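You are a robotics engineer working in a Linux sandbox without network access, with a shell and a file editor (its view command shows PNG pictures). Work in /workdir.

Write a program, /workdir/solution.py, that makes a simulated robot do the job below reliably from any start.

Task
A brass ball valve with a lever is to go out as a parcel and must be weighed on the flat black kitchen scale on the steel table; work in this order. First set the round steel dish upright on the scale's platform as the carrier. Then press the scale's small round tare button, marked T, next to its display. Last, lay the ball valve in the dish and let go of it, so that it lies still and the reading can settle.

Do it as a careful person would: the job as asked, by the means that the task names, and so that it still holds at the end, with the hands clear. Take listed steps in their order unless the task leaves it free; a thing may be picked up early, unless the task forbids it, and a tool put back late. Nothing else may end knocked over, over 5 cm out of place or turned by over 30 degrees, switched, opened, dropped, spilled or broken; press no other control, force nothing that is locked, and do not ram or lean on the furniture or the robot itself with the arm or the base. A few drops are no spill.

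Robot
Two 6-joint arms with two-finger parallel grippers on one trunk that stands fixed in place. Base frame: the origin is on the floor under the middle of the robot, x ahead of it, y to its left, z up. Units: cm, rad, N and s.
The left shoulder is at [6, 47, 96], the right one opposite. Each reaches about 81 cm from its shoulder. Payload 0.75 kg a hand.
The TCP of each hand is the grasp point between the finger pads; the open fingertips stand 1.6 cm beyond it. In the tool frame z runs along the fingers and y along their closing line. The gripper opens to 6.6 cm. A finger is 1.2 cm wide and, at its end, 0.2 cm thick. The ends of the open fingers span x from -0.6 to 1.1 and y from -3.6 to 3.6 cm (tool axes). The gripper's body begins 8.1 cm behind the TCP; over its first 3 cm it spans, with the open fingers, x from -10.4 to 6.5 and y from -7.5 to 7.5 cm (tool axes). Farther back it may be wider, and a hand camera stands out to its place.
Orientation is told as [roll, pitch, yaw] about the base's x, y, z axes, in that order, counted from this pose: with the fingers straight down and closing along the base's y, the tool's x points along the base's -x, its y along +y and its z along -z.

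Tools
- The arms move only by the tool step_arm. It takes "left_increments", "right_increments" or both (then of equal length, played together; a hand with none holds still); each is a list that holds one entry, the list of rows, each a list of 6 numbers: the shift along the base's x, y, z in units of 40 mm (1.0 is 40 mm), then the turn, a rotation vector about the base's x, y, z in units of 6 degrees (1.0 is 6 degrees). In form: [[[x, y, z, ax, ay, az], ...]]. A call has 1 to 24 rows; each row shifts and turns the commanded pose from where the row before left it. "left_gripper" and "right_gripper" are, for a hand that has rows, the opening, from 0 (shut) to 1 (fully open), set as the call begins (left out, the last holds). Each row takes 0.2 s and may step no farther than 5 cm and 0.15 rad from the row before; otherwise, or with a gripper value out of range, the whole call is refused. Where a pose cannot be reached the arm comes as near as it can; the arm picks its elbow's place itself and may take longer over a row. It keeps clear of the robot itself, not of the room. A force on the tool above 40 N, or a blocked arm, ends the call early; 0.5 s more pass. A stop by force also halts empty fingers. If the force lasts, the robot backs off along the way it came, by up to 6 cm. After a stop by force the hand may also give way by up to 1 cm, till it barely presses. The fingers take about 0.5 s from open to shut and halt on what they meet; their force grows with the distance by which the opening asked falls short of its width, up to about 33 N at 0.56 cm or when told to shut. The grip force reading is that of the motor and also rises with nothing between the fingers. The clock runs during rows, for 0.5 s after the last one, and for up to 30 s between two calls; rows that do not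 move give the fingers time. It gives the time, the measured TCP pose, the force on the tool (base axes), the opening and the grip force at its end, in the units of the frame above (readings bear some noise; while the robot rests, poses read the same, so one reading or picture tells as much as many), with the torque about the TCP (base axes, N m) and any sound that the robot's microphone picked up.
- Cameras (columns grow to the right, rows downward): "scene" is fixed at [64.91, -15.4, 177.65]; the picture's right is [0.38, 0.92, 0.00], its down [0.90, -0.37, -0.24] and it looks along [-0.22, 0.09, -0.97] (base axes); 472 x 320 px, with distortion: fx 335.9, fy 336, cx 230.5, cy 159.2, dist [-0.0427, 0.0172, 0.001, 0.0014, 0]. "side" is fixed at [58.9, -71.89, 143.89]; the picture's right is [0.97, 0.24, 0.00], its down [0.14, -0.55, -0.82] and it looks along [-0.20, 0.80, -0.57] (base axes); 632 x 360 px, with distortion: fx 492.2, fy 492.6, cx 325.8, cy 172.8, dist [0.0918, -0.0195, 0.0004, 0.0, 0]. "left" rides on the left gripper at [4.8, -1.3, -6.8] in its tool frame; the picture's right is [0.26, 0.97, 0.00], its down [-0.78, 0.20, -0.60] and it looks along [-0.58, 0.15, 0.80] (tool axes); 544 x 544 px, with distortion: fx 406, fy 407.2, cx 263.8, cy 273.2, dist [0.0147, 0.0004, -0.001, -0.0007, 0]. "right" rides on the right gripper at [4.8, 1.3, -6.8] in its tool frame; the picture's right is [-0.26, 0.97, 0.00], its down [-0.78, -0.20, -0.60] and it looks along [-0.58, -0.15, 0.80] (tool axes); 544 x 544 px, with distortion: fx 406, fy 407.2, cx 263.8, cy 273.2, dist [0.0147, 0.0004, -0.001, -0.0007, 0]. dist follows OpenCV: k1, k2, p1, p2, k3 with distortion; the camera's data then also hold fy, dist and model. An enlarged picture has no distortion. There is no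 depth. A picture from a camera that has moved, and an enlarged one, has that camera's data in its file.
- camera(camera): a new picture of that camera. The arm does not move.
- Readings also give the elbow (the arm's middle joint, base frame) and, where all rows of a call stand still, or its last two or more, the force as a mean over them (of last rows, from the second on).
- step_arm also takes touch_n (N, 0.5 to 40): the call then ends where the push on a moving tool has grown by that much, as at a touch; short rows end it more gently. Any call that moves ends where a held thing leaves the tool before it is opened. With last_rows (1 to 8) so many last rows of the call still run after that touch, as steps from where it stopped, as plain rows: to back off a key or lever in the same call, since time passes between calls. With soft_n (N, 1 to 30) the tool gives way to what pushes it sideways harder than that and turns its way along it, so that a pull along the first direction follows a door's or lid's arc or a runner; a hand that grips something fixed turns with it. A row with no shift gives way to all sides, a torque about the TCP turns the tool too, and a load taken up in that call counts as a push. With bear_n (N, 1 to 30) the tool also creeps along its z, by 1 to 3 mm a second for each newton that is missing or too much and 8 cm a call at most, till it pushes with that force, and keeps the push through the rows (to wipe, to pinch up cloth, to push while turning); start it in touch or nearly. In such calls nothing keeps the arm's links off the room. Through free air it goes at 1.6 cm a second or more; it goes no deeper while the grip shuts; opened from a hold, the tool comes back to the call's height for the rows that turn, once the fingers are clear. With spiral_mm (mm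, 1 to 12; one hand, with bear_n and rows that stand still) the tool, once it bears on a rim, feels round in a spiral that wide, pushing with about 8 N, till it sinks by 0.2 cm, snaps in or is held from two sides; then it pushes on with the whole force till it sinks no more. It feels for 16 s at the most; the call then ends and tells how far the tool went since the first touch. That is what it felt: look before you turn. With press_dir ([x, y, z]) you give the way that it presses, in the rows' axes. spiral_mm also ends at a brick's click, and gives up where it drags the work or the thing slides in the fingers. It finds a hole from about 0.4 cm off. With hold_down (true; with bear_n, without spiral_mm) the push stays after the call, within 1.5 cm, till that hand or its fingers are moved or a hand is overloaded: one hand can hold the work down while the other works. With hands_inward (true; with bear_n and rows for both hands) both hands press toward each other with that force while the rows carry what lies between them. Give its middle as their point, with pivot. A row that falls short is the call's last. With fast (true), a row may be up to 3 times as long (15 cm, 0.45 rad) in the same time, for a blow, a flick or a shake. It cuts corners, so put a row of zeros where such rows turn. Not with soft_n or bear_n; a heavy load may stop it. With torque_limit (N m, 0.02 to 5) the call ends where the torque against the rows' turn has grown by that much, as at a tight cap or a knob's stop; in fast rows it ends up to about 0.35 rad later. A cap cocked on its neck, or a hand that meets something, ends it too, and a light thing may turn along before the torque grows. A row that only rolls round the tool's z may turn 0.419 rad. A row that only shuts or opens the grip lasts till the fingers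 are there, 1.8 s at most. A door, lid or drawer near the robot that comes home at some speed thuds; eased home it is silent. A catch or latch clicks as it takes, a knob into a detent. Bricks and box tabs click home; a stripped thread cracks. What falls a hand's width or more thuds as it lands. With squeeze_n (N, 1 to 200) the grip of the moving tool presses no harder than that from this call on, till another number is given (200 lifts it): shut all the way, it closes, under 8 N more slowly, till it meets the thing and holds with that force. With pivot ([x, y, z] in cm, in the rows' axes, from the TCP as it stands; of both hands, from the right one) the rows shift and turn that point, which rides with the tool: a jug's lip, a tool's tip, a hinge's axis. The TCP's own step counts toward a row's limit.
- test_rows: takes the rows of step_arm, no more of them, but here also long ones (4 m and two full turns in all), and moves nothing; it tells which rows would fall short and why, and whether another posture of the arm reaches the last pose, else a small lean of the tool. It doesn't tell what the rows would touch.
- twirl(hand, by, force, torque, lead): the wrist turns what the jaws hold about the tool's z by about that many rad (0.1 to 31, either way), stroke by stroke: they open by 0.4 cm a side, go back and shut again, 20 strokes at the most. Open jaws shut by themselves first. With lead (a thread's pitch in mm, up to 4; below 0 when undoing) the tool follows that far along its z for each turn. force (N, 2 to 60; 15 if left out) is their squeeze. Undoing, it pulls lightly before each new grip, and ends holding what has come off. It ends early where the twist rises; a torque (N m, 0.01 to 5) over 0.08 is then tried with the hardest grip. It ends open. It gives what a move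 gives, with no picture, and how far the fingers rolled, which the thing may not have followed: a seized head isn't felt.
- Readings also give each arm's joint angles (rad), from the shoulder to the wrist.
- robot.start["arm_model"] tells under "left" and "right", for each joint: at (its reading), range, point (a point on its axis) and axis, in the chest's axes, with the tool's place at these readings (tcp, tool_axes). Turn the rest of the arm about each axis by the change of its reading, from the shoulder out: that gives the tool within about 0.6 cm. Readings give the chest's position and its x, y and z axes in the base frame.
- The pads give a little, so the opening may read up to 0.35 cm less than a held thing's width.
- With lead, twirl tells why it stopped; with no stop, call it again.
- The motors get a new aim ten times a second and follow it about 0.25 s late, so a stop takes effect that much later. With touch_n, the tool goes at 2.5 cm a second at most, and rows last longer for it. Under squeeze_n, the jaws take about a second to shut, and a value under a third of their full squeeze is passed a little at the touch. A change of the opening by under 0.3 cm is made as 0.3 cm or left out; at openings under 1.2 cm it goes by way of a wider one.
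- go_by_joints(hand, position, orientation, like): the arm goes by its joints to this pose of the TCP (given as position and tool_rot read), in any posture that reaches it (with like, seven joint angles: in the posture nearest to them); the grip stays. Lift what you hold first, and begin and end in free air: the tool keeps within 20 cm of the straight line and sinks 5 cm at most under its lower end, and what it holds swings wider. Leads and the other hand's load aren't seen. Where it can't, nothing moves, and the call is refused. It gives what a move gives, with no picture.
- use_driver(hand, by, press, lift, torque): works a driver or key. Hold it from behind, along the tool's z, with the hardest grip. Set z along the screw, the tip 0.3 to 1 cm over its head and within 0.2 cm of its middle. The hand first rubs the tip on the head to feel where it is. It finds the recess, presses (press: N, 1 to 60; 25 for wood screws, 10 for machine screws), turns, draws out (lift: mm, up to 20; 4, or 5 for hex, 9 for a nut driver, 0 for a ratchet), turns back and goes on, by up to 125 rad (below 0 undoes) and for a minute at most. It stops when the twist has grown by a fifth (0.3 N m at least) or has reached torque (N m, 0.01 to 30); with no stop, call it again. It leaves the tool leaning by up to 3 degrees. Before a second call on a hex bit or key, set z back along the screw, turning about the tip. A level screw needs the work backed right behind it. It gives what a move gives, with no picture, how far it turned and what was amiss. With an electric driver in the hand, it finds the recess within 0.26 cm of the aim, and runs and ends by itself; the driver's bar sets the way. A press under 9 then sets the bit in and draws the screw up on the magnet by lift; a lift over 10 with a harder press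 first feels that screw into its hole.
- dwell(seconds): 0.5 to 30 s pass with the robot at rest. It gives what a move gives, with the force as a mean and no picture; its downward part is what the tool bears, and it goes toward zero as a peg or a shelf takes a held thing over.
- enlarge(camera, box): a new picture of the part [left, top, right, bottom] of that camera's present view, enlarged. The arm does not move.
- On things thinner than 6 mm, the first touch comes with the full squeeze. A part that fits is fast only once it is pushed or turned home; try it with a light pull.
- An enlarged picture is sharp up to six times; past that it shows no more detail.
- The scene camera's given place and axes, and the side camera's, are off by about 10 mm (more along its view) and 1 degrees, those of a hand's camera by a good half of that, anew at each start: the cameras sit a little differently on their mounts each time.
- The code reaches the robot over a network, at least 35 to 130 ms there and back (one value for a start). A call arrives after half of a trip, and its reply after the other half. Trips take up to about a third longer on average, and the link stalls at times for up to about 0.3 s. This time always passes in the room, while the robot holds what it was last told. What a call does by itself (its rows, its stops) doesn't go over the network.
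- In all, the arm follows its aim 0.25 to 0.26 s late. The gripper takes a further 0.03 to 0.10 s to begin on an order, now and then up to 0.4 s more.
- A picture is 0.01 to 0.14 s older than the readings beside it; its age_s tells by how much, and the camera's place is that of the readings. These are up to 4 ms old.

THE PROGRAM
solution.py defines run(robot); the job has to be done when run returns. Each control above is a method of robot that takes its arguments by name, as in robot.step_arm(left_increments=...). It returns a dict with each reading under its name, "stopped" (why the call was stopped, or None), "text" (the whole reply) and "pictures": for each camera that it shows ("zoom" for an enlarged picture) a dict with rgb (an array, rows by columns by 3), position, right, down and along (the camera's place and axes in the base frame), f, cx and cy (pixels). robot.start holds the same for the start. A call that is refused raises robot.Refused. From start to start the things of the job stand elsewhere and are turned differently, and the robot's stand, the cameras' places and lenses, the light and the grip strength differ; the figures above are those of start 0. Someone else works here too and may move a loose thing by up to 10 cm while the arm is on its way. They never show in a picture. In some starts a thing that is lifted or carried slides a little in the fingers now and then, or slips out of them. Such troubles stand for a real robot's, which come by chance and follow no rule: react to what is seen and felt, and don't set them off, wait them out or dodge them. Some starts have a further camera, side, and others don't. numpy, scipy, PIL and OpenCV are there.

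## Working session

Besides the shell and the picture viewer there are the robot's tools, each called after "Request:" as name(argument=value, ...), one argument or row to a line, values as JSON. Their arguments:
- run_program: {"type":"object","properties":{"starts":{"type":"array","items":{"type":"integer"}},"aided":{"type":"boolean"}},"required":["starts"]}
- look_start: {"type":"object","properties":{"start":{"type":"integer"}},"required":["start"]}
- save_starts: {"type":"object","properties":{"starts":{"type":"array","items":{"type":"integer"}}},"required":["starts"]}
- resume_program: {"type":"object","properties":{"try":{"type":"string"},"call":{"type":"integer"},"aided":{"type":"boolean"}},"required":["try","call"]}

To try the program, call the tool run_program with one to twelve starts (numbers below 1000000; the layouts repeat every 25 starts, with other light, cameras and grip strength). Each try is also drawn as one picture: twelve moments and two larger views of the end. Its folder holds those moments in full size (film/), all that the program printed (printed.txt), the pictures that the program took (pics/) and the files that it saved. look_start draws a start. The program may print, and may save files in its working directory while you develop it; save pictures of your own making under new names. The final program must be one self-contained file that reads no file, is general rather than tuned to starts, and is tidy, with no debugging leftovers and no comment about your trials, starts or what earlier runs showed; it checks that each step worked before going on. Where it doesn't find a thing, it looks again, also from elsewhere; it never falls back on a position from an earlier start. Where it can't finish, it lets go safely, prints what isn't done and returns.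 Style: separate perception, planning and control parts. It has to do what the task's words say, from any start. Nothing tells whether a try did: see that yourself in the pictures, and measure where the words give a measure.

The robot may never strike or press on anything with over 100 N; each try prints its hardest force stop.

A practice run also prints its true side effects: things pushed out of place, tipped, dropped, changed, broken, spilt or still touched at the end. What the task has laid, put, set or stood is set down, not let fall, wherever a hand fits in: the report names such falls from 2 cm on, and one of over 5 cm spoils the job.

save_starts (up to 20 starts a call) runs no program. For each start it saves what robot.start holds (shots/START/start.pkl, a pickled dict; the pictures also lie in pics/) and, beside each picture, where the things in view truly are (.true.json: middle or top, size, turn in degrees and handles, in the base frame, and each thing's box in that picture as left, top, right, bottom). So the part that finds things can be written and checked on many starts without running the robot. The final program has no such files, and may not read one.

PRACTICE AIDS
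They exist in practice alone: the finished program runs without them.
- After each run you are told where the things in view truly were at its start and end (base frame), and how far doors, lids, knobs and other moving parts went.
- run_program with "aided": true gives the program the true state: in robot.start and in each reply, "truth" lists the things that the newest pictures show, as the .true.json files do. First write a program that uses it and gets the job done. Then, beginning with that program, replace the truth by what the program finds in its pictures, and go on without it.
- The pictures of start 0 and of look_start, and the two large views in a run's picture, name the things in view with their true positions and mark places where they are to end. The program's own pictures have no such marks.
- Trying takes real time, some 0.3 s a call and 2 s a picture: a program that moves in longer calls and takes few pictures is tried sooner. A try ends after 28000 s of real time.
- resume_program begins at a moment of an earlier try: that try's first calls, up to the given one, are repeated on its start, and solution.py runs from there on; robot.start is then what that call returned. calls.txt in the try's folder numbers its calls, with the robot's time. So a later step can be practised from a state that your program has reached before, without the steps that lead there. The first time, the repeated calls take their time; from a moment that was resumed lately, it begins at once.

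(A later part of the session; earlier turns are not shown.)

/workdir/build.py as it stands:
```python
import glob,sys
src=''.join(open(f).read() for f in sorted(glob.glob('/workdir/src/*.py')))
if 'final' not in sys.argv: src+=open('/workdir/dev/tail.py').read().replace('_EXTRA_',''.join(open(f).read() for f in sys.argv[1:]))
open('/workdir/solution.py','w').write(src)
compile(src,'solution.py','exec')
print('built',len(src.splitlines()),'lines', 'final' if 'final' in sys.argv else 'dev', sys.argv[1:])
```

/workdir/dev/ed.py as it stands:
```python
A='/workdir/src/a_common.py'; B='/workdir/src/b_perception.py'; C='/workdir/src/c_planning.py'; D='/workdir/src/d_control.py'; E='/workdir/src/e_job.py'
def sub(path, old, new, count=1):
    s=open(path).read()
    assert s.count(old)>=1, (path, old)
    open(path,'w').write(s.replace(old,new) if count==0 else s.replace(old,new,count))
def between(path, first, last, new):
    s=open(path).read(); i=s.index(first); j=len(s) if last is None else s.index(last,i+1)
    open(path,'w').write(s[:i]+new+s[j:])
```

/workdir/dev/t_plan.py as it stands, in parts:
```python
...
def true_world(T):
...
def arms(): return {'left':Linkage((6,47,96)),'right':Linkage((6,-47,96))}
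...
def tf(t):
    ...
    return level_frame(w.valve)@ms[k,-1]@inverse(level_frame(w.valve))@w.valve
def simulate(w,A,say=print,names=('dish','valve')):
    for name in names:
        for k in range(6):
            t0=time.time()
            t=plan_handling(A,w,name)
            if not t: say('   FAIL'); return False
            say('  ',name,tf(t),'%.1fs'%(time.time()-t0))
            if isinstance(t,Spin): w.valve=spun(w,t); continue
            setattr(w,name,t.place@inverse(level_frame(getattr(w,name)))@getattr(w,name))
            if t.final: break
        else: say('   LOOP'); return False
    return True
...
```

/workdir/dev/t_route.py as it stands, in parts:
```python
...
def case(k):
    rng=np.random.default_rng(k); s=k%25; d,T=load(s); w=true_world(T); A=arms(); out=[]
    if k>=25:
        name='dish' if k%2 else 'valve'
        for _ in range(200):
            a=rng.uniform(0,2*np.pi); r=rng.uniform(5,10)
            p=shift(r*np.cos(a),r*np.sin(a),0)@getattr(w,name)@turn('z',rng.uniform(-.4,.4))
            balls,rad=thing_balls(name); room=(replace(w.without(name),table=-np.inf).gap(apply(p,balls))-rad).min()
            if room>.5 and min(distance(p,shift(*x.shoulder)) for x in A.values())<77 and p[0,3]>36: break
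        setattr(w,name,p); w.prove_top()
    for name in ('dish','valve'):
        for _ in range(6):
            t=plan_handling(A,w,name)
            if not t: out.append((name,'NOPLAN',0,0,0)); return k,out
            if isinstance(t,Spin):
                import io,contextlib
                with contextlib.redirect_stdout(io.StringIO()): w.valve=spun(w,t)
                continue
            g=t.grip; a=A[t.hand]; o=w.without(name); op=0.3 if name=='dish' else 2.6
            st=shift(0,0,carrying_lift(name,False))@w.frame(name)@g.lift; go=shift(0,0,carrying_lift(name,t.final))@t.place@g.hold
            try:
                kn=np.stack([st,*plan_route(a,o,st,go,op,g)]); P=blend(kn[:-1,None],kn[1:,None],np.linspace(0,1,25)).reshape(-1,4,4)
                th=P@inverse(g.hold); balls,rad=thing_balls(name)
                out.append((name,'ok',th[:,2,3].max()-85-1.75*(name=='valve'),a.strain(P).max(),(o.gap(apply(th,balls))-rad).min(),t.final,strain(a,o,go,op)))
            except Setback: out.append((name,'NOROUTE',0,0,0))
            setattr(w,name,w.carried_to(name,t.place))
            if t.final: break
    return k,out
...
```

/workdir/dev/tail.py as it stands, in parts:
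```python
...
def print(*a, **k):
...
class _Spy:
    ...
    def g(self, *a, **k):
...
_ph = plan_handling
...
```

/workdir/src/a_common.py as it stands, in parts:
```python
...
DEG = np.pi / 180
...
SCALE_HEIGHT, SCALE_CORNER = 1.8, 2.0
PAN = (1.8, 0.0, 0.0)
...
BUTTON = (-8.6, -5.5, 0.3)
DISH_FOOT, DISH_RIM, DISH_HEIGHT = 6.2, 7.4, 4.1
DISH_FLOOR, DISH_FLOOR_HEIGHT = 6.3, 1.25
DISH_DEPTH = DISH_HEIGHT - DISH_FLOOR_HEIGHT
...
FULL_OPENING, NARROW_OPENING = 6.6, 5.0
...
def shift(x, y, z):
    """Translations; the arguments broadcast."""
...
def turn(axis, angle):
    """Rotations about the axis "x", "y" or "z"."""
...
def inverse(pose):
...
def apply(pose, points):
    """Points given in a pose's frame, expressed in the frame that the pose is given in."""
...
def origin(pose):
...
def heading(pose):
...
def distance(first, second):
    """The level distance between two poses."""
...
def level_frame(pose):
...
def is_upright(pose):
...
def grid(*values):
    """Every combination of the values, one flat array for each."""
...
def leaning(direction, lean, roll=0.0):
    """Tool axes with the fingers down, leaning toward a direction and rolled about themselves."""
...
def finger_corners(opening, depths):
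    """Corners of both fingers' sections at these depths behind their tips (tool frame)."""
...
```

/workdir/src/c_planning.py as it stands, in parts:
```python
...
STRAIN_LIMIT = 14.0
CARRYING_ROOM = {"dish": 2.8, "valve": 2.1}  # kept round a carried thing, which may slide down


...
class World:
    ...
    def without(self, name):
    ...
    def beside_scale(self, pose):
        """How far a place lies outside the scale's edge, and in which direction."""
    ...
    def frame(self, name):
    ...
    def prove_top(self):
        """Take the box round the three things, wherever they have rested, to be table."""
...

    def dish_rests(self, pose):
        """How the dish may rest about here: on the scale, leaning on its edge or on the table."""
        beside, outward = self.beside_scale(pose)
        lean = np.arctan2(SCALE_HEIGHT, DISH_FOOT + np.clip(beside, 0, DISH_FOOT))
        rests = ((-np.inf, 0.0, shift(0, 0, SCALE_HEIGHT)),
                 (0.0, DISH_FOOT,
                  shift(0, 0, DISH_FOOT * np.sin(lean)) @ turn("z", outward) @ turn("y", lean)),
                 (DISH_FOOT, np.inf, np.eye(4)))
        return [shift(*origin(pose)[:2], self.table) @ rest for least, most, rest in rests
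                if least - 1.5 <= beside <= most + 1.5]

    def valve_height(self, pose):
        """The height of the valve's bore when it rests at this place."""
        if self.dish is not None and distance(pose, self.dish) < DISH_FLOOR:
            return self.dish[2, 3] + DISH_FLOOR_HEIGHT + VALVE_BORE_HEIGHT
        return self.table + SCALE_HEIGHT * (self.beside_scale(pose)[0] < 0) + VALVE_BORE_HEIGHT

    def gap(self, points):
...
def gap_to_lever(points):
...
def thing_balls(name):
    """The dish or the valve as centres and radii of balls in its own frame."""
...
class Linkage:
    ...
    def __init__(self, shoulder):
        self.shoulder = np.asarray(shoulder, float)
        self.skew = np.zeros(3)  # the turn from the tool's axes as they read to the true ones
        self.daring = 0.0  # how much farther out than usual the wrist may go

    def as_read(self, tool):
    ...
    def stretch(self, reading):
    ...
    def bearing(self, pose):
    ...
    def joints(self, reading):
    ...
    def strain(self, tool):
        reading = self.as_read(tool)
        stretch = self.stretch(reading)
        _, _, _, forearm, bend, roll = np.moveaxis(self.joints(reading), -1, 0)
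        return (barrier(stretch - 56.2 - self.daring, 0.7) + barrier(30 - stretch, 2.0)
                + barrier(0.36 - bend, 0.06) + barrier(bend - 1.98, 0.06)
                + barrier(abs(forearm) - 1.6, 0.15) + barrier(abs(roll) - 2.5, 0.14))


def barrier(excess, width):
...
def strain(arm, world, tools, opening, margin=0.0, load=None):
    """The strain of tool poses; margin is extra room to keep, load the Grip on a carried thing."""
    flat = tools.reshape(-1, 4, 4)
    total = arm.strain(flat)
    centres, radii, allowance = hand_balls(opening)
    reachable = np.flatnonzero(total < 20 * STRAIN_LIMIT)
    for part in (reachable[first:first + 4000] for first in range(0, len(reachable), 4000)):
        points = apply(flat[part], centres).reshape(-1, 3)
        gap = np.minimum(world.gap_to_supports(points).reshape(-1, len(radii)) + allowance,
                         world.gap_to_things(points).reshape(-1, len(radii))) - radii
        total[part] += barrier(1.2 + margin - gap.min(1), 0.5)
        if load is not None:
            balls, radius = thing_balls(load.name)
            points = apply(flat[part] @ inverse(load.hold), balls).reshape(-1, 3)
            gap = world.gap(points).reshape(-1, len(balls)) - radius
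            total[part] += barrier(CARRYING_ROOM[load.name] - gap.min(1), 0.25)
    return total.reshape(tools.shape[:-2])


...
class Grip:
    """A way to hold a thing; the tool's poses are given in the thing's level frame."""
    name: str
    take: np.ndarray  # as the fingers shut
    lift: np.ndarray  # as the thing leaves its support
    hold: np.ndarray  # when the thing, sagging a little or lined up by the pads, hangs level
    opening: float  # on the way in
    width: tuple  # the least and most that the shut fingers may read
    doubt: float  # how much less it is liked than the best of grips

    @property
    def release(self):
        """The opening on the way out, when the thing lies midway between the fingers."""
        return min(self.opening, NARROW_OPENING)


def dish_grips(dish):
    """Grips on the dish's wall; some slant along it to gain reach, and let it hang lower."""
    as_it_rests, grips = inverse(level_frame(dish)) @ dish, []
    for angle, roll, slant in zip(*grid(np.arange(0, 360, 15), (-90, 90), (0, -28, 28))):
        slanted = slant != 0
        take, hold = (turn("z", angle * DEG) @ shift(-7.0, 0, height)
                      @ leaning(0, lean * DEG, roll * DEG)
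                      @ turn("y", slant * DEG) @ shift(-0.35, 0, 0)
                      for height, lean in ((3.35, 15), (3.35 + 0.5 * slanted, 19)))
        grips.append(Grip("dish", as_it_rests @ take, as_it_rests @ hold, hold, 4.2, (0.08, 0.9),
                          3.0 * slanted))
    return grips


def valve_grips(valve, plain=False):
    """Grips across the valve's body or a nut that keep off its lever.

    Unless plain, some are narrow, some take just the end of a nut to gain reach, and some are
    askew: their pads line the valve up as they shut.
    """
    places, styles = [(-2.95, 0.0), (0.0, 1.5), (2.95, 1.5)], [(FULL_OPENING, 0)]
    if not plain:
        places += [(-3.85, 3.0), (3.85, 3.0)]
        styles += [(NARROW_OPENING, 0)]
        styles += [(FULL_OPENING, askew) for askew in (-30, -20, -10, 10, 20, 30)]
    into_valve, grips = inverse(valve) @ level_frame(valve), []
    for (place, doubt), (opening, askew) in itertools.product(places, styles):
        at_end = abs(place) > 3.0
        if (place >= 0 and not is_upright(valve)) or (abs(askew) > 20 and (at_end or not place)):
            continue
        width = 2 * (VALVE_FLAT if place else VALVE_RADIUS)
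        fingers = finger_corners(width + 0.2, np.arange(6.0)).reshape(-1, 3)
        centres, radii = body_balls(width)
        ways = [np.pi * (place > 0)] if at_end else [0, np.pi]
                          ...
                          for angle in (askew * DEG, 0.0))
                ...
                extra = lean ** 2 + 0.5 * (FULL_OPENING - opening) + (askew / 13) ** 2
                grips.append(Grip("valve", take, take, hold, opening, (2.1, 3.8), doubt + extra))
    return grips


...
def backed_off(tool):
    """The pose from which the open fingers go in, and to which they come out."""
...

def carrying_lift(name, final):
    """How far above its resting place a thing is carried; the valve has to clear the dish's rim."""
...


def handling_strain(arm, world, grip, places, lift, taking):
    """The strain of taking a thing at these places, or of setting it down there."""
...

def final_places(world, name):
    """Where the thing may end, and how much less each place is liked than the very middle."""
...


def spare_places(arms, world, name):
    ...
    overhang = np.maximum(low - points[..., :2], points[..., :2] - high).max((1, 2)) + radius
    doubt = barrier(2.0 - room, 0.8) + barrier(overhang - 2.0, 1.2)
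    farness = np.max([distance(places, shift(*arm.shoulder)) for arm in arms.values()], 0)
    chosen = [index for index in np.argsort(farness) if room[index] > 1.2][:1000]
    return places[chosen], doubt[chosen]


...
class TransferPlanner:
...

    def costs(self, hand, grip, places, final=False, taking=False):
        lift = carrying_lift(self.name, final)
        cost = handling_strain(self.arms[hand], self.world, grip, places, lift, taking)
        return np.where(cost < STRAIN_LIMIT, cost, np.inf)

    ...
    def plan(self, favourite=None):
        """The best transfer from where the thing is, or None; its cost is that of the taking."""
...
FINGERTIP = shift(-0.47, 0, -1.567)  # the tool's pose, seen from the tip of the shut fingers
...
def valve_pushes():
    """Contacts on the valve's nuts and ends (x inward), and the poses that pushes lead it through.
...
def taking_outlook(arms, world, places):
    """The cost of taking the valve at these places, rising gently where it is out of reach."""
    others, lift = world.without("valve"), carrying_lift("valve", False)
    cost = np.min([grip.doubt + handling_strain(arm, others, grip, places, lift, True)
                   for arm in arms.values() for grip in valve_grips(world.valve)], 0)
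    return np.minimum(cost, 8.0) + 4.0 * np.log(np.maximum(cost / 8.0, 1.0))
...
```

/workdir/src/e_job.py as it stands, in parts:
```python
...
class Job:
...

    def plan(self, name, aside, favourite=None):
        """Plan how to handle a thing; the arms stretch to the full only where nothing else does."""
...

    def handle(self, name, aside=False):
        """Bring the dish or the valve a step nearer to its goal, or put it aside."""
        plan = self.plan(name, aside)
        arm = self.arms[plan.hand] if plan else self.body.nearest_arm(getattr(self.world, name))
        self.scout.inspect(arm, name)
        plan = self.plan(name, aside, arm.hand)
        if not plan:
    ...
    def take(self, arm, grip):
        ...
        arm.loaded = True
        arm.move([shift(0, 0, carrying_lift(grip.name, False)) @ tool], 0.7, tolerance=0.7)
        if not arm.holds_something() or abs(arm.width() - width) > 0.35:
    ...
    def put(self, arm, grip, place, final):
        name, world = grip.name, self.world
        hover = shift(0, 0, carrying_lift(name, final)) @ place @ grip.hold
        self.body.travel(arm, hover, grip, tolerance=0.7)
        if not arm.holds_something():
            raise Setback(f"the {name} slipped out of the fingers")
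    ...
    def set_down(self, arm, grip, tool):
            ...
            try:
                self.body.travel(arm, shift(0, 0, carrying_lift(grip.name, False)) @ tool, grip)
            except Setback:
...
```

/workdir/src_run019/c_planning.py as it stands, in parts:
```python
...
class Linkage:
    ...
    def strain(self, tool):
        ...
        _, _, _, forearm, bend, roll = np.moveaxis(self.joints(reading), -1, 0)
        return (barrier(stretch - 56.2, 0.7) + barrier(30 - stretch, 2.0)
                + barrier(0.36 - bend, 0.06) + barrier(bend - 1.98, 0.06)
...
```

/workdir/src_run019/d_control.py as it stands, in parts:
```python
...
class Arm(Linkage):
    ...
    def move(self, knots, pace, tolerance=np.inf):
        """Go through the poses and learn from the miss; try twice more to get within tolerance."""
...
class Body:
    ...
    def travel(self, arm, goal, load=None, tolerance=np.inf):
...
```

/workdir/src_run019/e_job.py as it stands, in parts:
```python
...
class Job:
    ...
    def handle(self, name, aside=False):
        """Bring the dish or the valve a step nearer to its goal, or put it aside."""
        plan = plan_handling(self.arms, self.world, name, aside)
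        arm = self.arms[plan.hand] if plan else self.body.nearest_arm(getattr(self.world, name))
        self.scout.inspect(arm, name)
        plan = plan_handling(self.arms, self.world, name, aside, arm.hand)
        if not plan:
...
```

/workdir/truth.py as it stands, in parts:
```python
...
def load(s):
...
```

```bash
cd /workdir; python - <<'EOF'
exec(open('/workdir/dev/ed.py').read())
sub(A,"DISH_FOOT, DISH_RIM, DISH_HEIGHT = 6.2, 7.4, 4.1","DISH_FOOT, DISH_RIM, DISH_HEIGHT = 4.1, 7.4, 4.1")
between(C,'    def dish_rests(','    def valve_height(','''    def dish_rests(self, pose):
        """How the dish may rest about here: on the table, on the scale or leaning on its edge."""
        beside, outward = self.beside_scale(pose)
        lean = np.arctan2(SCALE_HEIGHT, DISH_FOOT + np.clip(beside, 0.7, DISH_FOOT))
        aslant = shift(0, 0, DISH_FOOT * np.sin(lean)) @ turn("z", outward) @ turn("y", lean)
        rests = ((beside > 1.5, np.eye(4)), (beside < 2.5, shift(0, 0, SCALE_HEIGHT)),
                 (-1.8 < beside < 6.5, aslant))
        return [shift(*origin(pose)[:2], self.table) @ rest for likely, rest in rests if likely]

''')
sub(C,'''CARRYING_ROOM = {"dish": 2.8, "valve": 2.1}  # kept round a carried thing, which may slide down
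''','')
sub(C,"barrier(CARRYING_ROOM[load.name] - gap.min(1), 0.25)","barrier(load.room - gap.min(1), 0.25)")
sub(C,'''    doubt: float  # how much less it is liked than the best of grips

''','''    room: float  # to be kept round the carried thing, which may slide down or droop
    doubt: float  # how much less it is liked than the best of grips

    def raised(self, tool, final=False):
        """The tool's pose as it carries the thing above this one; the valve has a rim to clear."""
        extra = DISH_DEPTH - 0.3 if final and self.name == "valve" else 0.4
        return shift(0, 0, self.room + extra) @ tool

''')
sub(C,'''                          3.0 * slanted))''','''                          2.8, 3.0 * slanted))''')
sub(C,'''    askew: their pads line the valve up as they shut.
    """
    places, styles = [(-2.95, 0.0), (0.0, 1.5), (2.95, 1.5)], [(FULL_OPENING, 0)]
''','''    askew: their pads line the valve up as they shut. On its side, the valve offers only the nut
    away from the lever, and droops in the fingers.
    """
    upright, styles = is_upright(valve), [(FULL_OPENING, 0)]
    places = [(-2.95, 0.0), (0.0, 1.5), (2.95, 1.5)] if upright else [(-2.65, 0.0)]
''')
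sub(C,'''        places += [(-3.85, 3.0), (3.85, 3.0)]
''','''        places += [(-3.85, 3.0), (3.85, 3.0)] if upright else [(-3.85, 3.0)]
''')
sub(C,'''        if (place >= 0 and not is_upright(valve)) or (abs(askew) > 20 and (at_end or not place)):
''','''        if abs(askew) > 20 and (at_end or not place):
''')
sub(C,'''                grips.append(Grip("valve", take, take, hold, opening, (2.1, 3.8), doubt + extra))
''','''                grips.append(Grip("valve", take, take, hold, opening, (2.1, 3.8),
                                  2.1 if upright else 4.6, doubt + extra))
''')
between(C,'def carrying_lift(','def final_places(','''def handling_strain(arm, world, grip, places, taking=False, final=False):
    """The strain of taking a thing at these places, or of setting it down there."""
    tools = places @ (grip.take if taking else grip.hold)
    poses = np.stack([tools, grip.raised(tools, final), backed_off(tools)])
    return strain(arm, world, poses, grip.opening if taking else grip.release).max(0)


''')
sub(C,'''    def costs(self, hand, grip, places, final=False, taking=False):
        lift = carrying_lift(self.name, final)
        cost = handling_strain(self.arms[hand], self.world, grip, places, lift, taking)
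''','''    def costs(self, hand, grip, places, taking=False, final=False):
        cost = handling_strain(self.arms[hand], self.world, grip, places, taking, final)
''')
sub(C,'''    others, lift = world.without("valve"), carrying_lift("valve", False)
    cost = np.min([grip.doubt + handling_strain(arm, others, grip, places, lift, True)
''','''    others = world.without("valve")
    cost = np.min([grip.doubt + handling_strain(arm, others, grip, places, taking=True)
''')
sub(C,'''    doubt = barrier(2.0 - room, 0.8) + barrier(overhang - 2.0, 1.2)
''','''    doubt = barrier(2.0 - room, 0.8) + barrier(overhang - 2.0, 1.2)
    if name == "valve":  # it rolls if it falls, so it is best kept well inside the table's edge
        doubt += 0.15 * (overhang + 8.0).clip(0)
''')
sub(C,"np.argsort(farness) if","np.argsort(farness + 3 * doubt) if")
sub(E,"arm.move([shift(0, 0, carrying_lift(grip.name, False)) @ tool], 0.7, tolerance=0.7)","arm.move([grip.raised(tool)], 0.7, tolerance=0.7)")
sub(E,'''        hover = shift(0, 0, carrying_lift(name, final)) @ place @ grip.hold
        self.body.travel(arm, hover, grip, tolerance=0.7)
''','''        self.body.travel(arm, grip.raised(place @ grip.hold, final), grip, tolerance=0.7)
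''')
sub(E,"self.body.travel(arm, shift(0, 0, carrying_lift(grip.name, False)) @ tool, grip)","self.body.travel(arm, grip.raised(tool), grip)")
sub('/workdir/dev/t_route.py',"st=shift(0,0,carrying_lift(name,False))@w.frame(name)@g.lift; go=shift(0,0,carrying_lift(name,t.final))@t.place@g.hold","st=g.raised(w.frame(name)@g.lift); go=g.raised(t.place@g.hold,t.final)")
EOF
grep -n "carrying_lift\|CARRYING" src/*.py dev/t_*.py dev/x_*.py; awk 'length>100{print FILENAME": "FNR}' src/*.py; time python dev/t_plan.py 1 4 5 6 8 24 | cut -c1-170; cat dev/t_mc.py
```

```text
== 1 scale [52.  13.4 86.8] yaw 0 dish [ 40.8 -11.1  85. ] yaw 0 valve [ 65.5  -14.4   86.75] yaw 15
doubt 3.0    dish left at [-0.31  6.96  3.19] lean 31 askew -0 open 4.2 -> [53.8 13.4 86.8] yaw 20 final True cost 3.1 0.4s
doubt 0.4    valve right at [-3.09  0.    0.63] lean 35 askew 0 open 6.6 -> [41.4  -2.51 86.75] yaw -15 final False cost 0.6 1.2s
doubt 1.7    valve left at [-0.06  0.    0.65] lean 28 askew 0 open 6.6 -> [53.8 13.4 89.8] yaw 0 final True cost 2.0 0.8s
== 4 scale [52.  11.2 86.8] yaw 0 dish [ 41.6 -22.7  85. ] yaw 0 valve [ 58.4  -30.    86.75] yaw -1
doubt 0.0    dish right at [ 0.35 -7.    3.35] lean 15 askew 0 open 4.2 -> [42.2  -6.25 85.  ] yaw 15 final False cost 0.1 1.9s
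doubt 0.0    dish left at [-1.47  6.85  3.35] lean 15 askew 0 open 4.2 -> [53.8 11.2 86.8] yaw 30 final True cost 0.1 0.2s
doubt 0.1    valve right at [-2.93  0.    0.65] lean 21 askew 0 open 6.6 -> [42.2  -4.25 86.75] yaw -15 final False cost 0.3 2.3s
doubt 0.2    valve left at [-3.01  0.    0.65] lean 28 askew 0 open 6.6 -> [54.7 11.2 89.8] yaw 0 final True cost 0.5 0.8s
== 5 scale [48.  13.  86.8] yaw 0 dish [ 38.1 -20.4  85. ] yaw 0 valve [61.4  -9.7  86.75] yaw -156
doubt 0.0    dish right at [ 2.15 -6.67  3.35] lean 15 askew -0 open 4.2 -> [40.7 -7.8 85. ] yaw 15 final False cost 0.1 2.5s
doubt 0.0    dish left at [-2.15  6.67  3.35] lean 15 askew -0 open 4.2 -> [49.8 13.  86.8] yaw 40 final True cost 0.1 0.4s
doubt 1.9    valve right at [ 3.09 -0.    0.63] lean 35 askew 0 open 6.6 -> [40.7  -3.8  86.75] yaw -60 final False cost 2.1 1.3s
doubt 0.1    valve left at [-2.85  0.    0.64] lean 14 askew 0 open 6.6 -> [49.8 13.  89.8] yaw -40 final True cost 0.4 0.4s
== 6 scale [52.  15.6 86.8] yaw 0 dish [48.3 -4.9 85. ] yaw 0 valve [ 66.3  -13.3   86.75] yaw -120
doubt 0.0    dish left at [-4.7   5.2   3.35] lean 15 askew -0 open 4.2 -> [53.8 15.6 86.8] yaw 20 final True cost 2.3 0.2s
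doubt 2.2    valve right at [ 3.24 -0.    0.58] lean 49 askew 0 open 6.6 -> [44.9  -1.55 86.75] yaw -75 final False cost 2.7 0.8s
doubt 0.1    valve left at [-2.93  0.    0.65] lean 21 askew 0 open 6.6 -> [54.25 14.82 89.8 ] yaw -60 final True cost 0.4 0.5s
== 8 scale [48.3  8.  86.8] yaw 0 dish [ 37.5 -25.8  85. ] yaw 0 valve [ 65.7  -12.1   86.75] yaw 27
doubt 3.0    dish right at [-1.5  -6.8   3.19] lean 31 askew -0 open 4.2 -> [50.1  8.  86.8] yaw -60 final True cost 3.1 3.4s
doubt 0.5    valve right at [-3.17  0.    0.61] lean 42 askew 0 open 6.6 -> [50.68  8.69 89.8 ] yaw 50 final True cost 1.0 1.2s
== 24 scale [52.   2.5 86.8] yaw 0 dish [ 45.6 -23.8  85. ] yaw 0 valve [ 71.8  -30.9   86.75] yaw -52
doubt 3.0    dish right at [-6.18 -3.21  3.19] lean 31 askew 0 open 4.2 -> [53.8  2.5 86.8] yaw 50 final True cost 3.1 0.4s
   valve SPIN right from [-4.55  0.   -0.2 ] to [-2.29 -3.24 -0.2 ] lean 33 cost 1.6 2.5s
      contact [-4.25  0.   -0.2 ] arc 40 drift [ 0.48 -1.14]
doubt 0.5    valve right at [-3.17  0.    0.61] lean 42 askew 0 open 6.6 -> [54.58  2.95 89.8 ] yaw 30 final True cost 0.8 1.1s
import os; os.environ['OMP_NUM_THREADS']=os.environ['OPENBLAS_NUM_THREADS']='1'
src=open('/workdir/dev/t_plan.py').read().split("if __name__")[0]; exec(src)
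from multiprocessing import Pool
def case(k):
    rng=np.random.default_rng(k); s=k%25; d,T=load(s); w=true_world(T); A=arms(); name=NAME
    for _ in range(200):
        a=rng.uniform(0,2*np.pi); r=rng.uniform(5,10)
        p=shift(r*np.cos(a),r*np.sin(a),0)@getattr(w,name)@turn('z',rng.uniform(-.4,.4))
        balls,rad=thing_balls(name); pts=apply(p,balls); o=replace(w.without(name),table=-np.inf)
        room=(np.minimum(o.gap_to_supports(pts),o.gap_to_things(pts))-rad).min()
        far=min(distance(p,shift(*x.shoulder)) for x in A.values())
        if room>1.0 and far<FAR and p[0,3]>36: break
    setattr(w,name,p); w.prove_top(); out=[]
    ok=simulate(w,A,say=lambda *a: out.append(' '.join(map(str,a))))
    return k,ok,'%s far %.1f room %.1f'%(ps(p),far,room),out
NAME=sys.argv[1]; FAR=float(sys.argv[2])
import io,contextlib
def quiet(k):
    with contextlib.redirect_stdout(io.StringIO()): return case(k)
if __name__=='__main__':
    ks=range(*map(int,sys.argv[3].split('-'))) if '-' in sys.argv[3] else list(map(int,sys.argv[3:]))
    n=0;bad=0;steps=[]
    with Pool(os.cpu_count()) as P:
        for k,ok,txt,out in P.imap(quiet,ks):
            n+=1; steps.append(len(out))
            if not ok or len(out)>6: bad+=not ok; print(k,'layout',k%25,ok,txt,'|',len(out),out[-1][:60],flush=True)
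    print(n,'cases',bad,'bad; steps',np.bincount(steps))
real	0m23.025s
user	0m27.161s
sys	0m0.943s
```

```bash
cd /workdir; python - <<'EOF'
exec(open('/workdir/dev/ed.py').read())
sub('/workdir/dev/t_plan.py',"def simulate(","""_ph=plan_handling
def plan_handling(A,w,name):
    for d in (0,1.0,1.8):
        for a in A.values(): a.daring=d
        t=_ph(A,w,name)
        if t: return t
def simulate(""")
sub('/workdir/dev/t_plan.py',"say('  ',name,tf(t),","say('  ',name,'daring %.1f'%A['left'].daring,tf(t),")
EOF
cat > dev/t_far.py <<'EOF'
src=open('/workdir/dev/t_plan.py').read().split("if __name__")[0]; exec(src)
d,T=load(24); w=true_world(T); w.dish=w.scale@shift(*PAN); w.valve=shift(80.7,-27.4,86.75)@turn('z',-75*DEG); w.prove_top()
simulate(w,arms(),names=('valve',))
EOF
python dev/t_far.py; python build.py
```

```text
   FAIL
built 1870 lines dev []
```

Request:
run_program(
  starts=[90024,236,233],
  aided=true,
)

```text
start 90024: the program ran to its end; ended at 201 s after 117 calls; force stops 0; side effects: none; picture: runs/025_start90024/film.png
truly, at the start (base frame, cm): steel parts dish middle [45.6, -23.8, 87.1], turned -82.0 degrees; kitchen scale pan top [53.8, 2.5, 86.8], turned -90.0 degrees; kitchen scale tare button middle [43.4, -3.0, 86.9], slid to -0.0 (shut 0.0, open 0.2); ball valve middle [71.8, -30.9, 87.2], turned -52.0 degrees; kitchen scale middle [52.0, 2.5, 85.9], turned -90.0 degrees; stirring rod middle [50.0, -56.5, 85.3], turned 4.0 degrees
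truly, at the end (base frame, cm): steel parts dish middle [54.3, 2.9, 88.9], turned -35.0 degrees; kitchen scale pan top [53.8, 2.5, 86.8], turned -90.0 degrees; kitchen scale tare button middle [43.4, -3.0, 86.9], slid to -0.0 (shut 0.0, open 0.2); ball valve middle [55.4, 3.6, 90.4], turned 38.0 degrees; stirring rod middle [50.0, -56.5, 85.3], turned 4.0 degrees; ball valve lever middle [56.5, 4.5, 93.0], turned to 0.0 degrees (shut 90.0, open 0.0); safety goggles middle [44.0, -68.0, 88.7], turned -70.0 degrees
truly, parts that move: kitchen scale tare button slides from 0 (shut) to 2 (open) mm: -0 at the start, -0 to 2 on the way, -0 at the end; ball valve lever turns from 90 (shut) to 0 (open) degrees: 0 at the start, 0 to 0 on the way, 0 at the end
   !! heard 58 click
Done: the valve lies in the dish on the tared scale.
calls 117 clock 200.5 stops 0

start 236: the program ran to its end; ended at 306 s after 174 calls; force stops 0; side effects: none; picture: runs/025_start236/film.png
truly, at the start (base frame, cm): steel parts dish middle [42.5, -14.9, 87.1], turned -161.0 degrees; kitchen scale pan top [64.8, 8.0, 86.8], turned -90.0 degrees; kitchen scale tare button middle [54.4, 2.5, 86.9], slid to -0.0 (shut 0.0, open 0.2); ball valve middle [60.3, -15.5, 87.2], turned 102.0 degrees; ball valve lever middle [60.0, -14.0, 89.8], turned to 0.0 degrees (shut 90.0, open 0.0); stirring rod middle [50.0, -46.5, 85.3], turned 4.0 degrees; safety goggles middle [44.0, -58.0, 88.7], turned -70.0 degrees; kitchen scale middle [63.0, 8.0, 85.9], turned -90.0 degrees
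truly, at the end (base frame, cm): steel parts dish middle [65.6, 8.1, 88.9], turned -134.0 degrees; kitchen scale pan top [64.8, 8.0, 86.8], turned -90.0 degrees; kitchen scale tare button middle [54.4, 2.5, 86.9], slid to -0.0 (shut 0.0, open 0.2); ball valve middle [66.7, 7.4, 90.4], turned -32.0 degrees; stirring rod middle [50.0, -46.5, 85.3], turned 4.0 degrees; safety goggles middle [44.0, -58.0, 88.7], turned -70.0 degrees
truly, parts that move: kitchen scale tare button slides from 0 (shut) to 2 (open) mm: -0 at the start, -0 to 2 on the way, -0 at the end; ball valve lever turns from 90 (shut) to 0 (open) degrees: 0 at the start, 0 to 0 on the way, 0 at the end
   !! heard 79 click
Setback: the right arm was held up: stopped in row 6 (right hand): the held thing left the tool; the commanded pose is now the measured one
Setback: the right arm was held up: stopped in row 6 (right hand): the held thing left the tool; the commanded pose is now the measured one
Done: the valve lies in the dish on the tared scale.
calls 174 clock 306.3 stops 2

start 233: the program ran to its end; ended at 166 s after 93 calls; force stops 0; side effects: none; picture: runs/025_start233/film.png
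truly, at the start (base frame, cm): steel parts dish middle [37.5, -25.8, 87.1], turned 98.0 degrees; kitchen scale pan top [50.1, 8.0, 86.8], turned -90.0 degrees; kitchen scale tare button middle [39.7, 2.5, 86.9], slid to -0.0 (shut 0.0, open 0.2); ball valve middle [65.7, -12.1, 87.2], turned 27.0 degrees; kitchen scale middle [48.3, 8.0, 85.9], turned -90.0 degrees; stirring rod middle [50.0, -46.5, 85.3], turned 4.0 degrees; washing-up liquid middle [68.3, -36.0, 96.2], turned -90.0 degrees; safety goggles middle [44.0, -58.0, 88.7], turned -70.0 degrees; ball valve lever middle [67.0, -11.4, 89.8], turned to 0.0 degrees (shut 90.0, open 0.0); lab beaker middle [59.8, -60.0, 89.7], turned 0.0 degrees
truly, at the end (base frame, cm): steel parts dish middle [51.1, 8.9, 88.9], turned -179.0 degrees; kitchen scale pan top [50.1, 8.0, 86.8], turned -90.0 degrees; kitchen scale tare button middle [39.7, 2.5, 86.9], slid to -0.0 (shut 0.0, open 0.2); ball valve middle [51.2, 9.1, 90.4], turned 50.0 degrees; stirring rod middle [50.0, -46.5, 85.3], turned 4.0 degrees; safety goggles middle [44.0, -58.0, 88.7], turned -70.0 degrees; ball valve lever middle [52.2, 10.2, 93.0], turned to 0.0 degrees (shut 90.0, open 0.0); kitchen scale middle [48.3, 8.0, 85.9], turned -90.0 degrees; washing-up liquid middle [68.3, -36.0, 96.2], turned -90.0 degrees
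truly, parts that move: kitchen scale tare button slides from 0 (shut) to 2 (open) mm: -0 at the start, -0 to 2 on the way, -0 at the end; ball valve lever turns from 90 (shut) to 0 (open) degrees: 0 at the start, 0 to 0 on the way, 0 at the end
   !! heard 53 click
Done: the valve lies in the dish on the tared scale.
calls 93 clock 165.7 stops 0
```

```bash
cd /workdir; cat > dev/t_far2.py <<'EOF'
src=open('/workdir/dev/t_plan.py').read().split("if __name__")[0]; exec(src)
d,T=load(24); w=true_world(T); w.dish=w.scale@shift(*PAN); w.valve=shift(80.7,-27.4,86.75)@turn('z',-75*DEG); w.prove_top()
arm=arms()['right']; world=w
frame, others = level_frame(world.valve), world.without("valve")
contacts, motions = valve_pushes()
push, way, lean = grid(range(len(contacts)), np.arange(-30, 31, 10) * DEG, np.r_[25:50:8, 52:59:2] * DEG)
frames = frame @ motions[push][:, [0, *range(6)]]
tips = frames @ contacts[push, None] @ shift(np.r_[-2.2, [-0.3] * 6], 0, 0)
into_valve = inverse(frames @ inverse(frame) @ world.valve)
fingers = finger_corners(0.0, np.arange(6.0)).reshape(-1, 3)
direction = arm.bearing(frame) + way
axes = leaning(direction, lean)[:, None]
tools = shift(*np.moveaxis(origin(tips), -1, 0)) @ axes @ FINGERTIP
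st=arm.stretch(tools).max(1); facing = np.cos(heading(tips) - direction[:, None]).min(1)
lever = gap_to_lever(apply(into_valve @ tools, fingers)).min((1, 2))
arm.daring=10
c=strain(arm,others,tools,0.0).max(1); j=arm.joints(tools)
for i in np.argsort(st+100*((facing<.25)|(lever<.4)))[:8]: print(origin(contacts[push[i]]),'arc %.0f way %.0f lean %.0f stretch %.1f facing %.2f lever %.1f other strain %.1f'%(heading(motions[push[i],-1])/DEG,way[i]/DEG,lean[i]/DEG,st[i],facing[i],lever[i],c[i]),arm.stretch(tools[i]),j[i,-1])
EOF
python dev/t_far2.py
```

```text
[-3.3  -1.32 -0.2 ] arc -25 way 0 lean 58 stretch 59.8 facing 0.91 lever 2.1 other strain 14.5 [55.82 57.72 58.12 58.53 58.95 59.37 59.8 ] [ 0.32  0.2   0.32 -0.13  0.44  0.15]
[-3.3  -1.32 -0.2 ] arc -25 way 0 lean 58 stretch 59.8 facing 0.91 lever 2.1 other strain 14.5 [55.82 57.72 58.13 58.56 58.98 59.41 59.84] [ 0.32  0.2   0.32 -0.12  0.44  0.14]
[ 3.3  -1.32 -0.2 ] arc 25 way 0 lean 58 stretch 59.8 facing 0.90 lever 1.6 other strain 8769.8 [55.86 57.75 58.15 58.56 58.98 59.41 59.84] [ 0.19  0.2   0.31  0.13  0.44 -0.15]
[ 3.3  -1.32 -0.2 ] arc 25 way 0 lean 58 stretch 59.9 facing 0.90 lever 1.6 other strain 8769.8 [55.86 57.75 58.17 58.59 59.02 59.45 59.87] [ 0.2   0.19  0.31  0.12  0.45 -0.14]
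[-3.3  -1.32 -0.2 ] arc -25 way 10 lean 58 stretch 60.0 facing 0.82 lever 1.7 other strain 6.8 [56.   57.9  58.29 58.69 59.1  59.53 59.95] [ 0.27  0.18  0.29  0.3   0.48 -0.36]
[ 3.3  -1.32 -0.2 ] arc 25 way -10 lean 58 stretch 60.0 facing 0.82 lever 1.4 other strain 498.3 [56.03 57.93 58.32 58.73 59.14 59.57 59.99] [ 0.24  0.18  0.28 -0.3   0.48  0.35]
[-3.3  -1.32 -0.2 ] arc -25 way 10 lean 58 stretch 60.0 facing 0.82 lever 1.7 other strain 6.8 [56.   57.9  58.31 58.73 59.15 59.58 60.01] [ 0.26  0.18  0.28  0.31  0.48 -0.36]
[ 3.3  -1.32 -0.2 ] arc 25 way -10 lean 58 stretch 60.0 facing 0.82 lever 1.4 other strain 364.4 [56.03 57.93 58.34 58.76 59.19 59.62 60.04] [ 0.25  0.17  0.27 -0.31  0.49  0.36]
```

```bash
cd /workdir; cat > dev/t_far3.py <<'EOF'
import os; os.environ['OMP_NUM_THREADS']=os.environ['OPENBLAS_NUM_THREADS']='1'
src=open('/workdir/dev/t_plan.py').read().split("if __name__")[0]; exec(src)
from multiprocessing import Pool
import io,contextlib
def make(k):
    rng=np.random.default_rng(k); s=k%25; d,T=load(s); w=true_world(T); A=arms(); w.dish=w.scale@shift(*PAN)
    for _ in range(200):
        a=rng.uniform(0,2*np.pi); r=rng.uniform(4,10)
        p=shift(r*np.cos(a),r*np.sin(a),0)@w.valve@turn('z',rng.uniform(-.4,.4))
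        balls,rad=thing_balls('valve'); room=(replace(w.without('valve'),table=-np.inf).gap(apply(p,balls))-rad).min()
        if room>1.0 and p[0,3]>36: break
    w.valve=p; w.prove_top(); far,arm=min((distance(p,shift(*x.shoulder)),h) for h,x in A.items())
    return w,A,far,abs((heading(p)-A[arm].bearing(p)+np.pi/2)%np.pi-np.pi/2)/DEG
def case(k):
    w,A,far,cross=make(k); out=[]
    with contextlib.redirect_stdout(io.StringIO()): ok=simulate(w,A,say=lambda *a: out.append(' '.join(map(str,a))),names=('valve',))
    return k,ok,far,cross,[o.split()[2] + o.split()[3][0] if 'daring' in o else o.strip() for o in out]
if __name__=='__main__':
    fars=np.array([make(k)[2] for k in range(500)]); print('share over', {t:float((fars>t).mean()) for t in (72,74,75,76,77,78,79,80)})
    with Pool(2) as P:
        R=P.map(case,[k for k in np.argsort(fars) if 74<fars[k]<79.5],1)
    for k,ok,far,cross,out in R: print(k,k%25,'%.1f %.0f'%(far,cross),ok,' '.join(out))
    print(sum(r[1] for r in R),'of',len(R))
EOF
time python dev/t_far3.py
```

```text
share over {72: 0.358, 74: 0.264, 75: 0.214, 76: 0.168, 77: 0.124, 78: 0.094, 79: 0.072, 80: 0.046}
203 3 74.0 8 True 0.0r 0.0l
201 1 74.1 11 True 0.0r 0.0l
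75 0 74.1 15 True 0.0r 0.0l
333 8 74.1 5 True 0.0r 0.0l
374 24 74.2 79 True 0.0S 0.0r
162 12 74.3 10 True 0.0r 0.0l
476 1 74.3 10 True 0.0r 0.0l
337 12 74.3 2 True 0.0r 0.0l
25 0 74.4 34 True 0.0S 0.0r 0.0l
330 5 74.4 10 True 0.0r 0.0l
350 0 74.4 13 True 0.0r 0.0l
220 20 74.5 54 True 0.0S 0.0l 0.0l
353 3 74.5 37 True 0.0S 0.0r 0.0l
473 23 74.5 18 True 0.0r 0.0l
174 24 74.6 42 False 0.0S 0.0S 0.0S 1.8S 1.8S FAIL
316 16 74.7 42 True 0.0S 0.0r 0.0l
496 21 74.7 50 True 0.0S 0.0r 0.0l
323 23 74.7 32 True 0.0S 0.0r 0.0l
133 8 74.8 6 True 0.0r 0.0l
263 13 74.8 37 True 0.0S 0.0r 0.0l
306 6 74.8 15 True 0.0r 0.0l
198 23 74.8 7 True 0.0r 0.0l
326 1 74.9 4 True 0.0r 0.0l
208 8 74.9 12 True 0.0r 0.0l
483 8 75.0 6 True 0.0r 0.0l
268 18 75.1 31 True 0.0r 0.0l
115 15 75.1 3 True 0.0S 0.0r 0.0l
265 15 75.2 28 True 0.0S 0.0r 0.0l
163 13 75.2 66 True 0.0S 0.0r 0.0l
216 16 75.3 18 True 0.0S 0.0r 0.0l
103 3 75.3 4 True 0.0r 0.0l
66 16 75.4 5 True 0.0r 0.0l
434 9 75.4 3 True 0.0r 0.0l
357 7 75.5 72 True 0.0S 0.0r 0.0l
241 16 75.5 27 True 0.0r 0.0l
420 20 75.6 13 True 0.0r 0.0l
50 0 75.6 10 True 0.0r 0.0l
102 2 75.7 14 True 0.0l 0.0l
398 23 75.8 23 True 0.0r 0.0l
477 2 75.8 3 True 0.0l 0.0l
183 8 75.8 11 True 0.0r 0.0l
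158 8 75.9 5 True 0.0r 0.0l
93 18 75.9 53 True 0.0S 0.0r 0.0l
421 21 75.9 57 True 0.0S 0.0r 0.0l
362 12 75.9 32 True 0.0S 0.0r 0.0l
119 19 76.0 20 True 0.0r 0.0l
318 18 76.0 29 True 0.0r 0.0l
218 18 76.0 37 True 0.0r 0.0l
490 15 76.0 27 True 0.0r 0.0l
425 0 76.0 38 True 0.0r 0.0l
170 20 76.1 19 True 0.0r 0.0l
44 19 76.1 5 True 0.0r 0.0l
466 16 76.1 21 True 0.0r 0.0l
340 15 76.3 25 False 1.0S FAIL
249 24 76.3 42 False 0.0S 1.0S 1.8S FAIL
320 20 76.3 25 True 0.0l 0.0l
266 16 76.4 35 True 0.0r 0.0l
400 0 76.4 1 True 0.0r 0.0l
250 0 76.4 43 True 0.0S 0.0r 0.0l
126 1 76.6 30 True 0.0r 0.0l
233 8 76.6 21 True 0.0r 0.0l
291 16 76.8 27 True 0.0r 0.0l
443 18 76.8 45 True 0.0S 0.0r 0.0l
441 16 76.8 18 True 0.0r 0.0l
275 0 76.8 36 True 0.0r 0.0l
41 16 76.9 7 True 0.0r 0.0l
419 19 76.9 3 True 0.0r 0.0l
448 23 76.9 89 False FAIL
134 9 77.0 25 True 0.0r
416 16 77.0 11 True 0.0r 0.0l
468 18 77.2 45 True 0.0S 0.0r 0.0l
346 21 77.2 50 True 0.0S 0.0r 0.0l
244 19 77.3 7 True 0.0r 0.0l
465 15 77.3 30 False 1.8S FAIL
215 15 77.4 43 False FAIL
370 20 77.4 21 True 0.0l 0.0l
173 23 77.4 82 False FAIL
375 0 77.5 14 False 0.0S 1.0S 1.8S 1.8S FAIL
191 16 77.7 5 True 0.0r 0.0l
383 8 77.7 13 True 0.0r 0.0l
112 12 77.7 4 True 0.0r 0.0l
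197 22 77.7 12 True 0.0r 0.0l
28 3 77.8 42 True 0.0S 0.0r 0.0l
297 22 77.9 39 True 0.0S 0.0r 0.0l
438 13 78.0 77 False FAIL
431 6 78.0 34 True 0.0S 0.0r 0.0l
157 7 78.0 72 False 1.8S FAIL
253 3 78.3 2 True 0.0r 0.0l
407 7 78.3 67 False 1.8S 0.0S 1.0S 1.8S 1.8S FAIL
184 9 78.3 39 False 0.0S 0.0S 0.0S 1.0S 1.8S 1.8S LOOP
366 16 78.5 4 True 0.0r 0.0l
182 7 78.5 89 False FAIL
116 16 78.5 70 False 1.0S 1.0S 1.0S 0.0S 1.0S 1.8S LOOP
440 15 78.7 13 False 1.0S 1.8S FAIL
13 13 78.7 81 False FAIL
463 13 78.7 53 False 1.0S 0.0S 1.0S 1.8S 1.8S FAIL
475 0 79.0 37 True 0.0S 1.0r 0.0l
303 3 79.1 33 True 0.0S 1.0r 0.0l
223 23 79.1 32 False 0.0S 1.0S 1.0S 1.8S FAIL
488 13 79.2 79 False FAIL
273 23 79.3 41 False 1.0S 1.0S 1.0S 1.8S FAIL
328 3 79.3 39 False 1.0S 1.0S 1.0S 1.8S FAIL
391 16 79.4 25 False 0.0S 1.0S 1.8S FAIL
81 of 103
real	4m12.559s
user	7m40.219s
sys	0m25.896s
```

```bash
cd /workdir; cat > dev/t_far4.py <<'EOF'
src=open('/workdir/dev/t_far3.py').read().split("if __name__")[0]; exec(src)
def one(k):
    out=[]
    with contextlib.redirect_stdout(io.StringIO()):
        w,A,far,cross=make(k); txt='%d valve %s bottle %s d %.1f far %.1f cross %.0f'%(k,ps(w.valve),origin(w.bottle)[:2],distance(w.valve,w.bottle),far,cross)
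        w.bottle=None
        ok=simulate(w,A,say=lambda *a: out.append(' '.join(map(str,a))),names=('valve',))
    return txt,ok,[o.split()[2] + o.split()[3][0] if 'daring' in o else o.strip() for o in out]
with Pool(2) as P:
    for r in P.imap(one,[174,340,249,448,465,215,173,375,438,157,407,184,116,440,463,223,273,328,391]): print(r[0],'| no bottle:',r[1],' '.join(r[2]))
EOF
python dev/t_far4.py
```

```text
Traceback (most recent call last):
  File "/workdir/dev/t_far4.py", line 1, in <module>
    src=open('/workdir/dev/t_far3.py').read().split("if __name__")[0]; exec(src)
                                                                       ~~~~^^^^^
  File "<string>", line 2
    src=open('/workdir/dev/t_plan.py').read().split("
                                                    ^
SyntaxError: unterminated string literal (detected at line 2)
```

```bash
cd /workdir; sed -i "1s/.*/src=open('\/workdir\/dev\/t_far3.py').read().rsplit('if __name__',1)[0]; exec(src)/" dev/t_far4.py; python dev/t_far4.py
```

```text
174 valve [ 79.7  -35.2   86.75] yaw -33 bottle [ 72.  -41.5] d 10.0 far 74.6 cross 42 | no bottle: True 0.0S 0.0r
340 valve [ 76.92 -18.91  86.75] yaw 46 bottle [ 72. -28.] d 10.3 far 76.3 cross 25 | no bottle: True 0.0r 0.0l
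249 valve [ 81.2  -34.01  86.75] yaw -32 bottle [ 72.  -41.5] d 11.9 far 76.3 cross 42 | no bottle: True 0.0r
448 valve [69.97  4.24 86.75] yaw -123 bottle [ 77.4 -26. ] d 31.1 far 76.9 cross 89 | no bottle: False FAIL
465 valve [ 78.   -18.83  86.75] yaw 52 bottle [ 72. -28.] d 11.0 far 77.3 cross 30 | no bottle: True 0.0r 0.0l
215 valve [ 77.72 -17.97  86.75] yaw 65 bottle [ 72. -28.] d 11.5 far 77.4 cross 43 | no bottle: True 0.0S 0.0r 0.0l
173 valve [71.8   6.23 86.75] yaw -130 bottle [ 77.4 -26. ] d 32.7 far 77.4 cross 82 | no bottle: False FAIL
375 valve [ 79.39 -22.04  86.75] yaw -175 bottle [ 72.  -32.8] d 13.1 far 77.5 cross 14 | no bottle: True 0.0r 0.0l
438 valve [ 80.43 -23.78  86.75] yaw 94 bottle [ 78.1 -36. ] d 12.4 far 78.0 cross 77 | no bottle: True 1.8S 0.0r 0.0l
157 valve [69.8  -2.06 86.75] yaw 143 bottle [ 72.  -35.1] d 33.1 far 78.0 cross 72 | no bottle: False 1.8S FAIL
407 valve [70.77 -3.03 86.75] yaw 147 bottle [ 72.  -35.1] d 32.1 far 78.3 cross 67 | no bottle: False 1.8S 0.0S 1.0S 1.8S 1.8S FAIL
184 valve [ 78.66 -17.76  86.75] yaw -119 bottle [ 72. -36.] d 19.4 far 78.3 cross 39 | no bottle: False 0.0S 0.0S 0.0S 1.0S 1.8S 1.8S LOOP
116 valve [69.44  0.68 86.75] yaw 74 bottle [ 68.7 -26. ] d 26.7 far 78.5 cross 70 | no bottle: False 1.0S 1.0S 1.0S 0.0S 1.0S 1.8S LOOP
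440 valve [ 78.44 -16.36  86.75] yaw 36 bottle [ 72. -28.] d 13.3 far 78.7 cross 13 | no bottle: False 0.0S 0.0S 1.0S 1.8S 1.8S FAIL
463 valve [ 80.16 -20.55  86.75] yaw 73 bottle [ 78.1 -36. ] d 15.6 far 78.7 cross 53 | no bottle: False 1.0S 0.0S 1.0S 1.8S 1.8S FAIL
223 valve [70.29 -0.92 86.75] yaw -112 bottle [ 77.4 -26. ] d 26.1 far 79.1 cross 32 | no bottle: False 0.0S 1.0S 1.0S 1.8S FAIL
273 valve [72.37 -3.64 86.75] yaw -106 bottle [ 77.4 -26. ] d 22.9 far 79.3 cross 41 | no bottle: False 1.0S 1.0S 1.0S 1.8S FAIL
328 valve [ 80.67 -20.17  86.75] yaw 58 bottle [ 77. -36.] d 16.3 far 79.3 cross 39 | no bottle: False 1.0S 1.0S 1.0S 1.8S FAIL
391 valve [74.72 -7.2  86.75] yaw 55 bottle [ 68.7 -26. ] d 19.7 far 79.4 cross 25 | no bottle: False 0.0S 1.0S 1.8S FAIL
```

```bash
cd /workdir; python - <<'EOF'
exec(open('/workdir/dev/ed.py').read())
sub(C,'''        self.daring = 0.0  # how much farther out than usual the wrist may go
''','')
sub(C,"barrier(stretch - 56.2 - self.daring, 0.7)","barrier(stretch - 56.2, 0.7)")
between(E,'    def plan(self, name, aside','    def handle(','')
sub(E,"plan = self.plan(name, aside)","plan = plan_handling(self.arms, self.world, name, aside)")
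sub(E,"plan = self.plan(name, aside, arm.hand)","plan = plan_handling(self.arms, self.world, name, aside, arm.hand)")
between('/workdir/dev/t_plan.py','_ph=plan_handling','def simulate(','')
sub('/workdir/dev/t_plan.py',"'daring %.1f'%A['left'].daring,","")
EOF
python build.py dev/x_lean.py
```

```text
built 1879 lines dev ['dev/x_lean.py']
```

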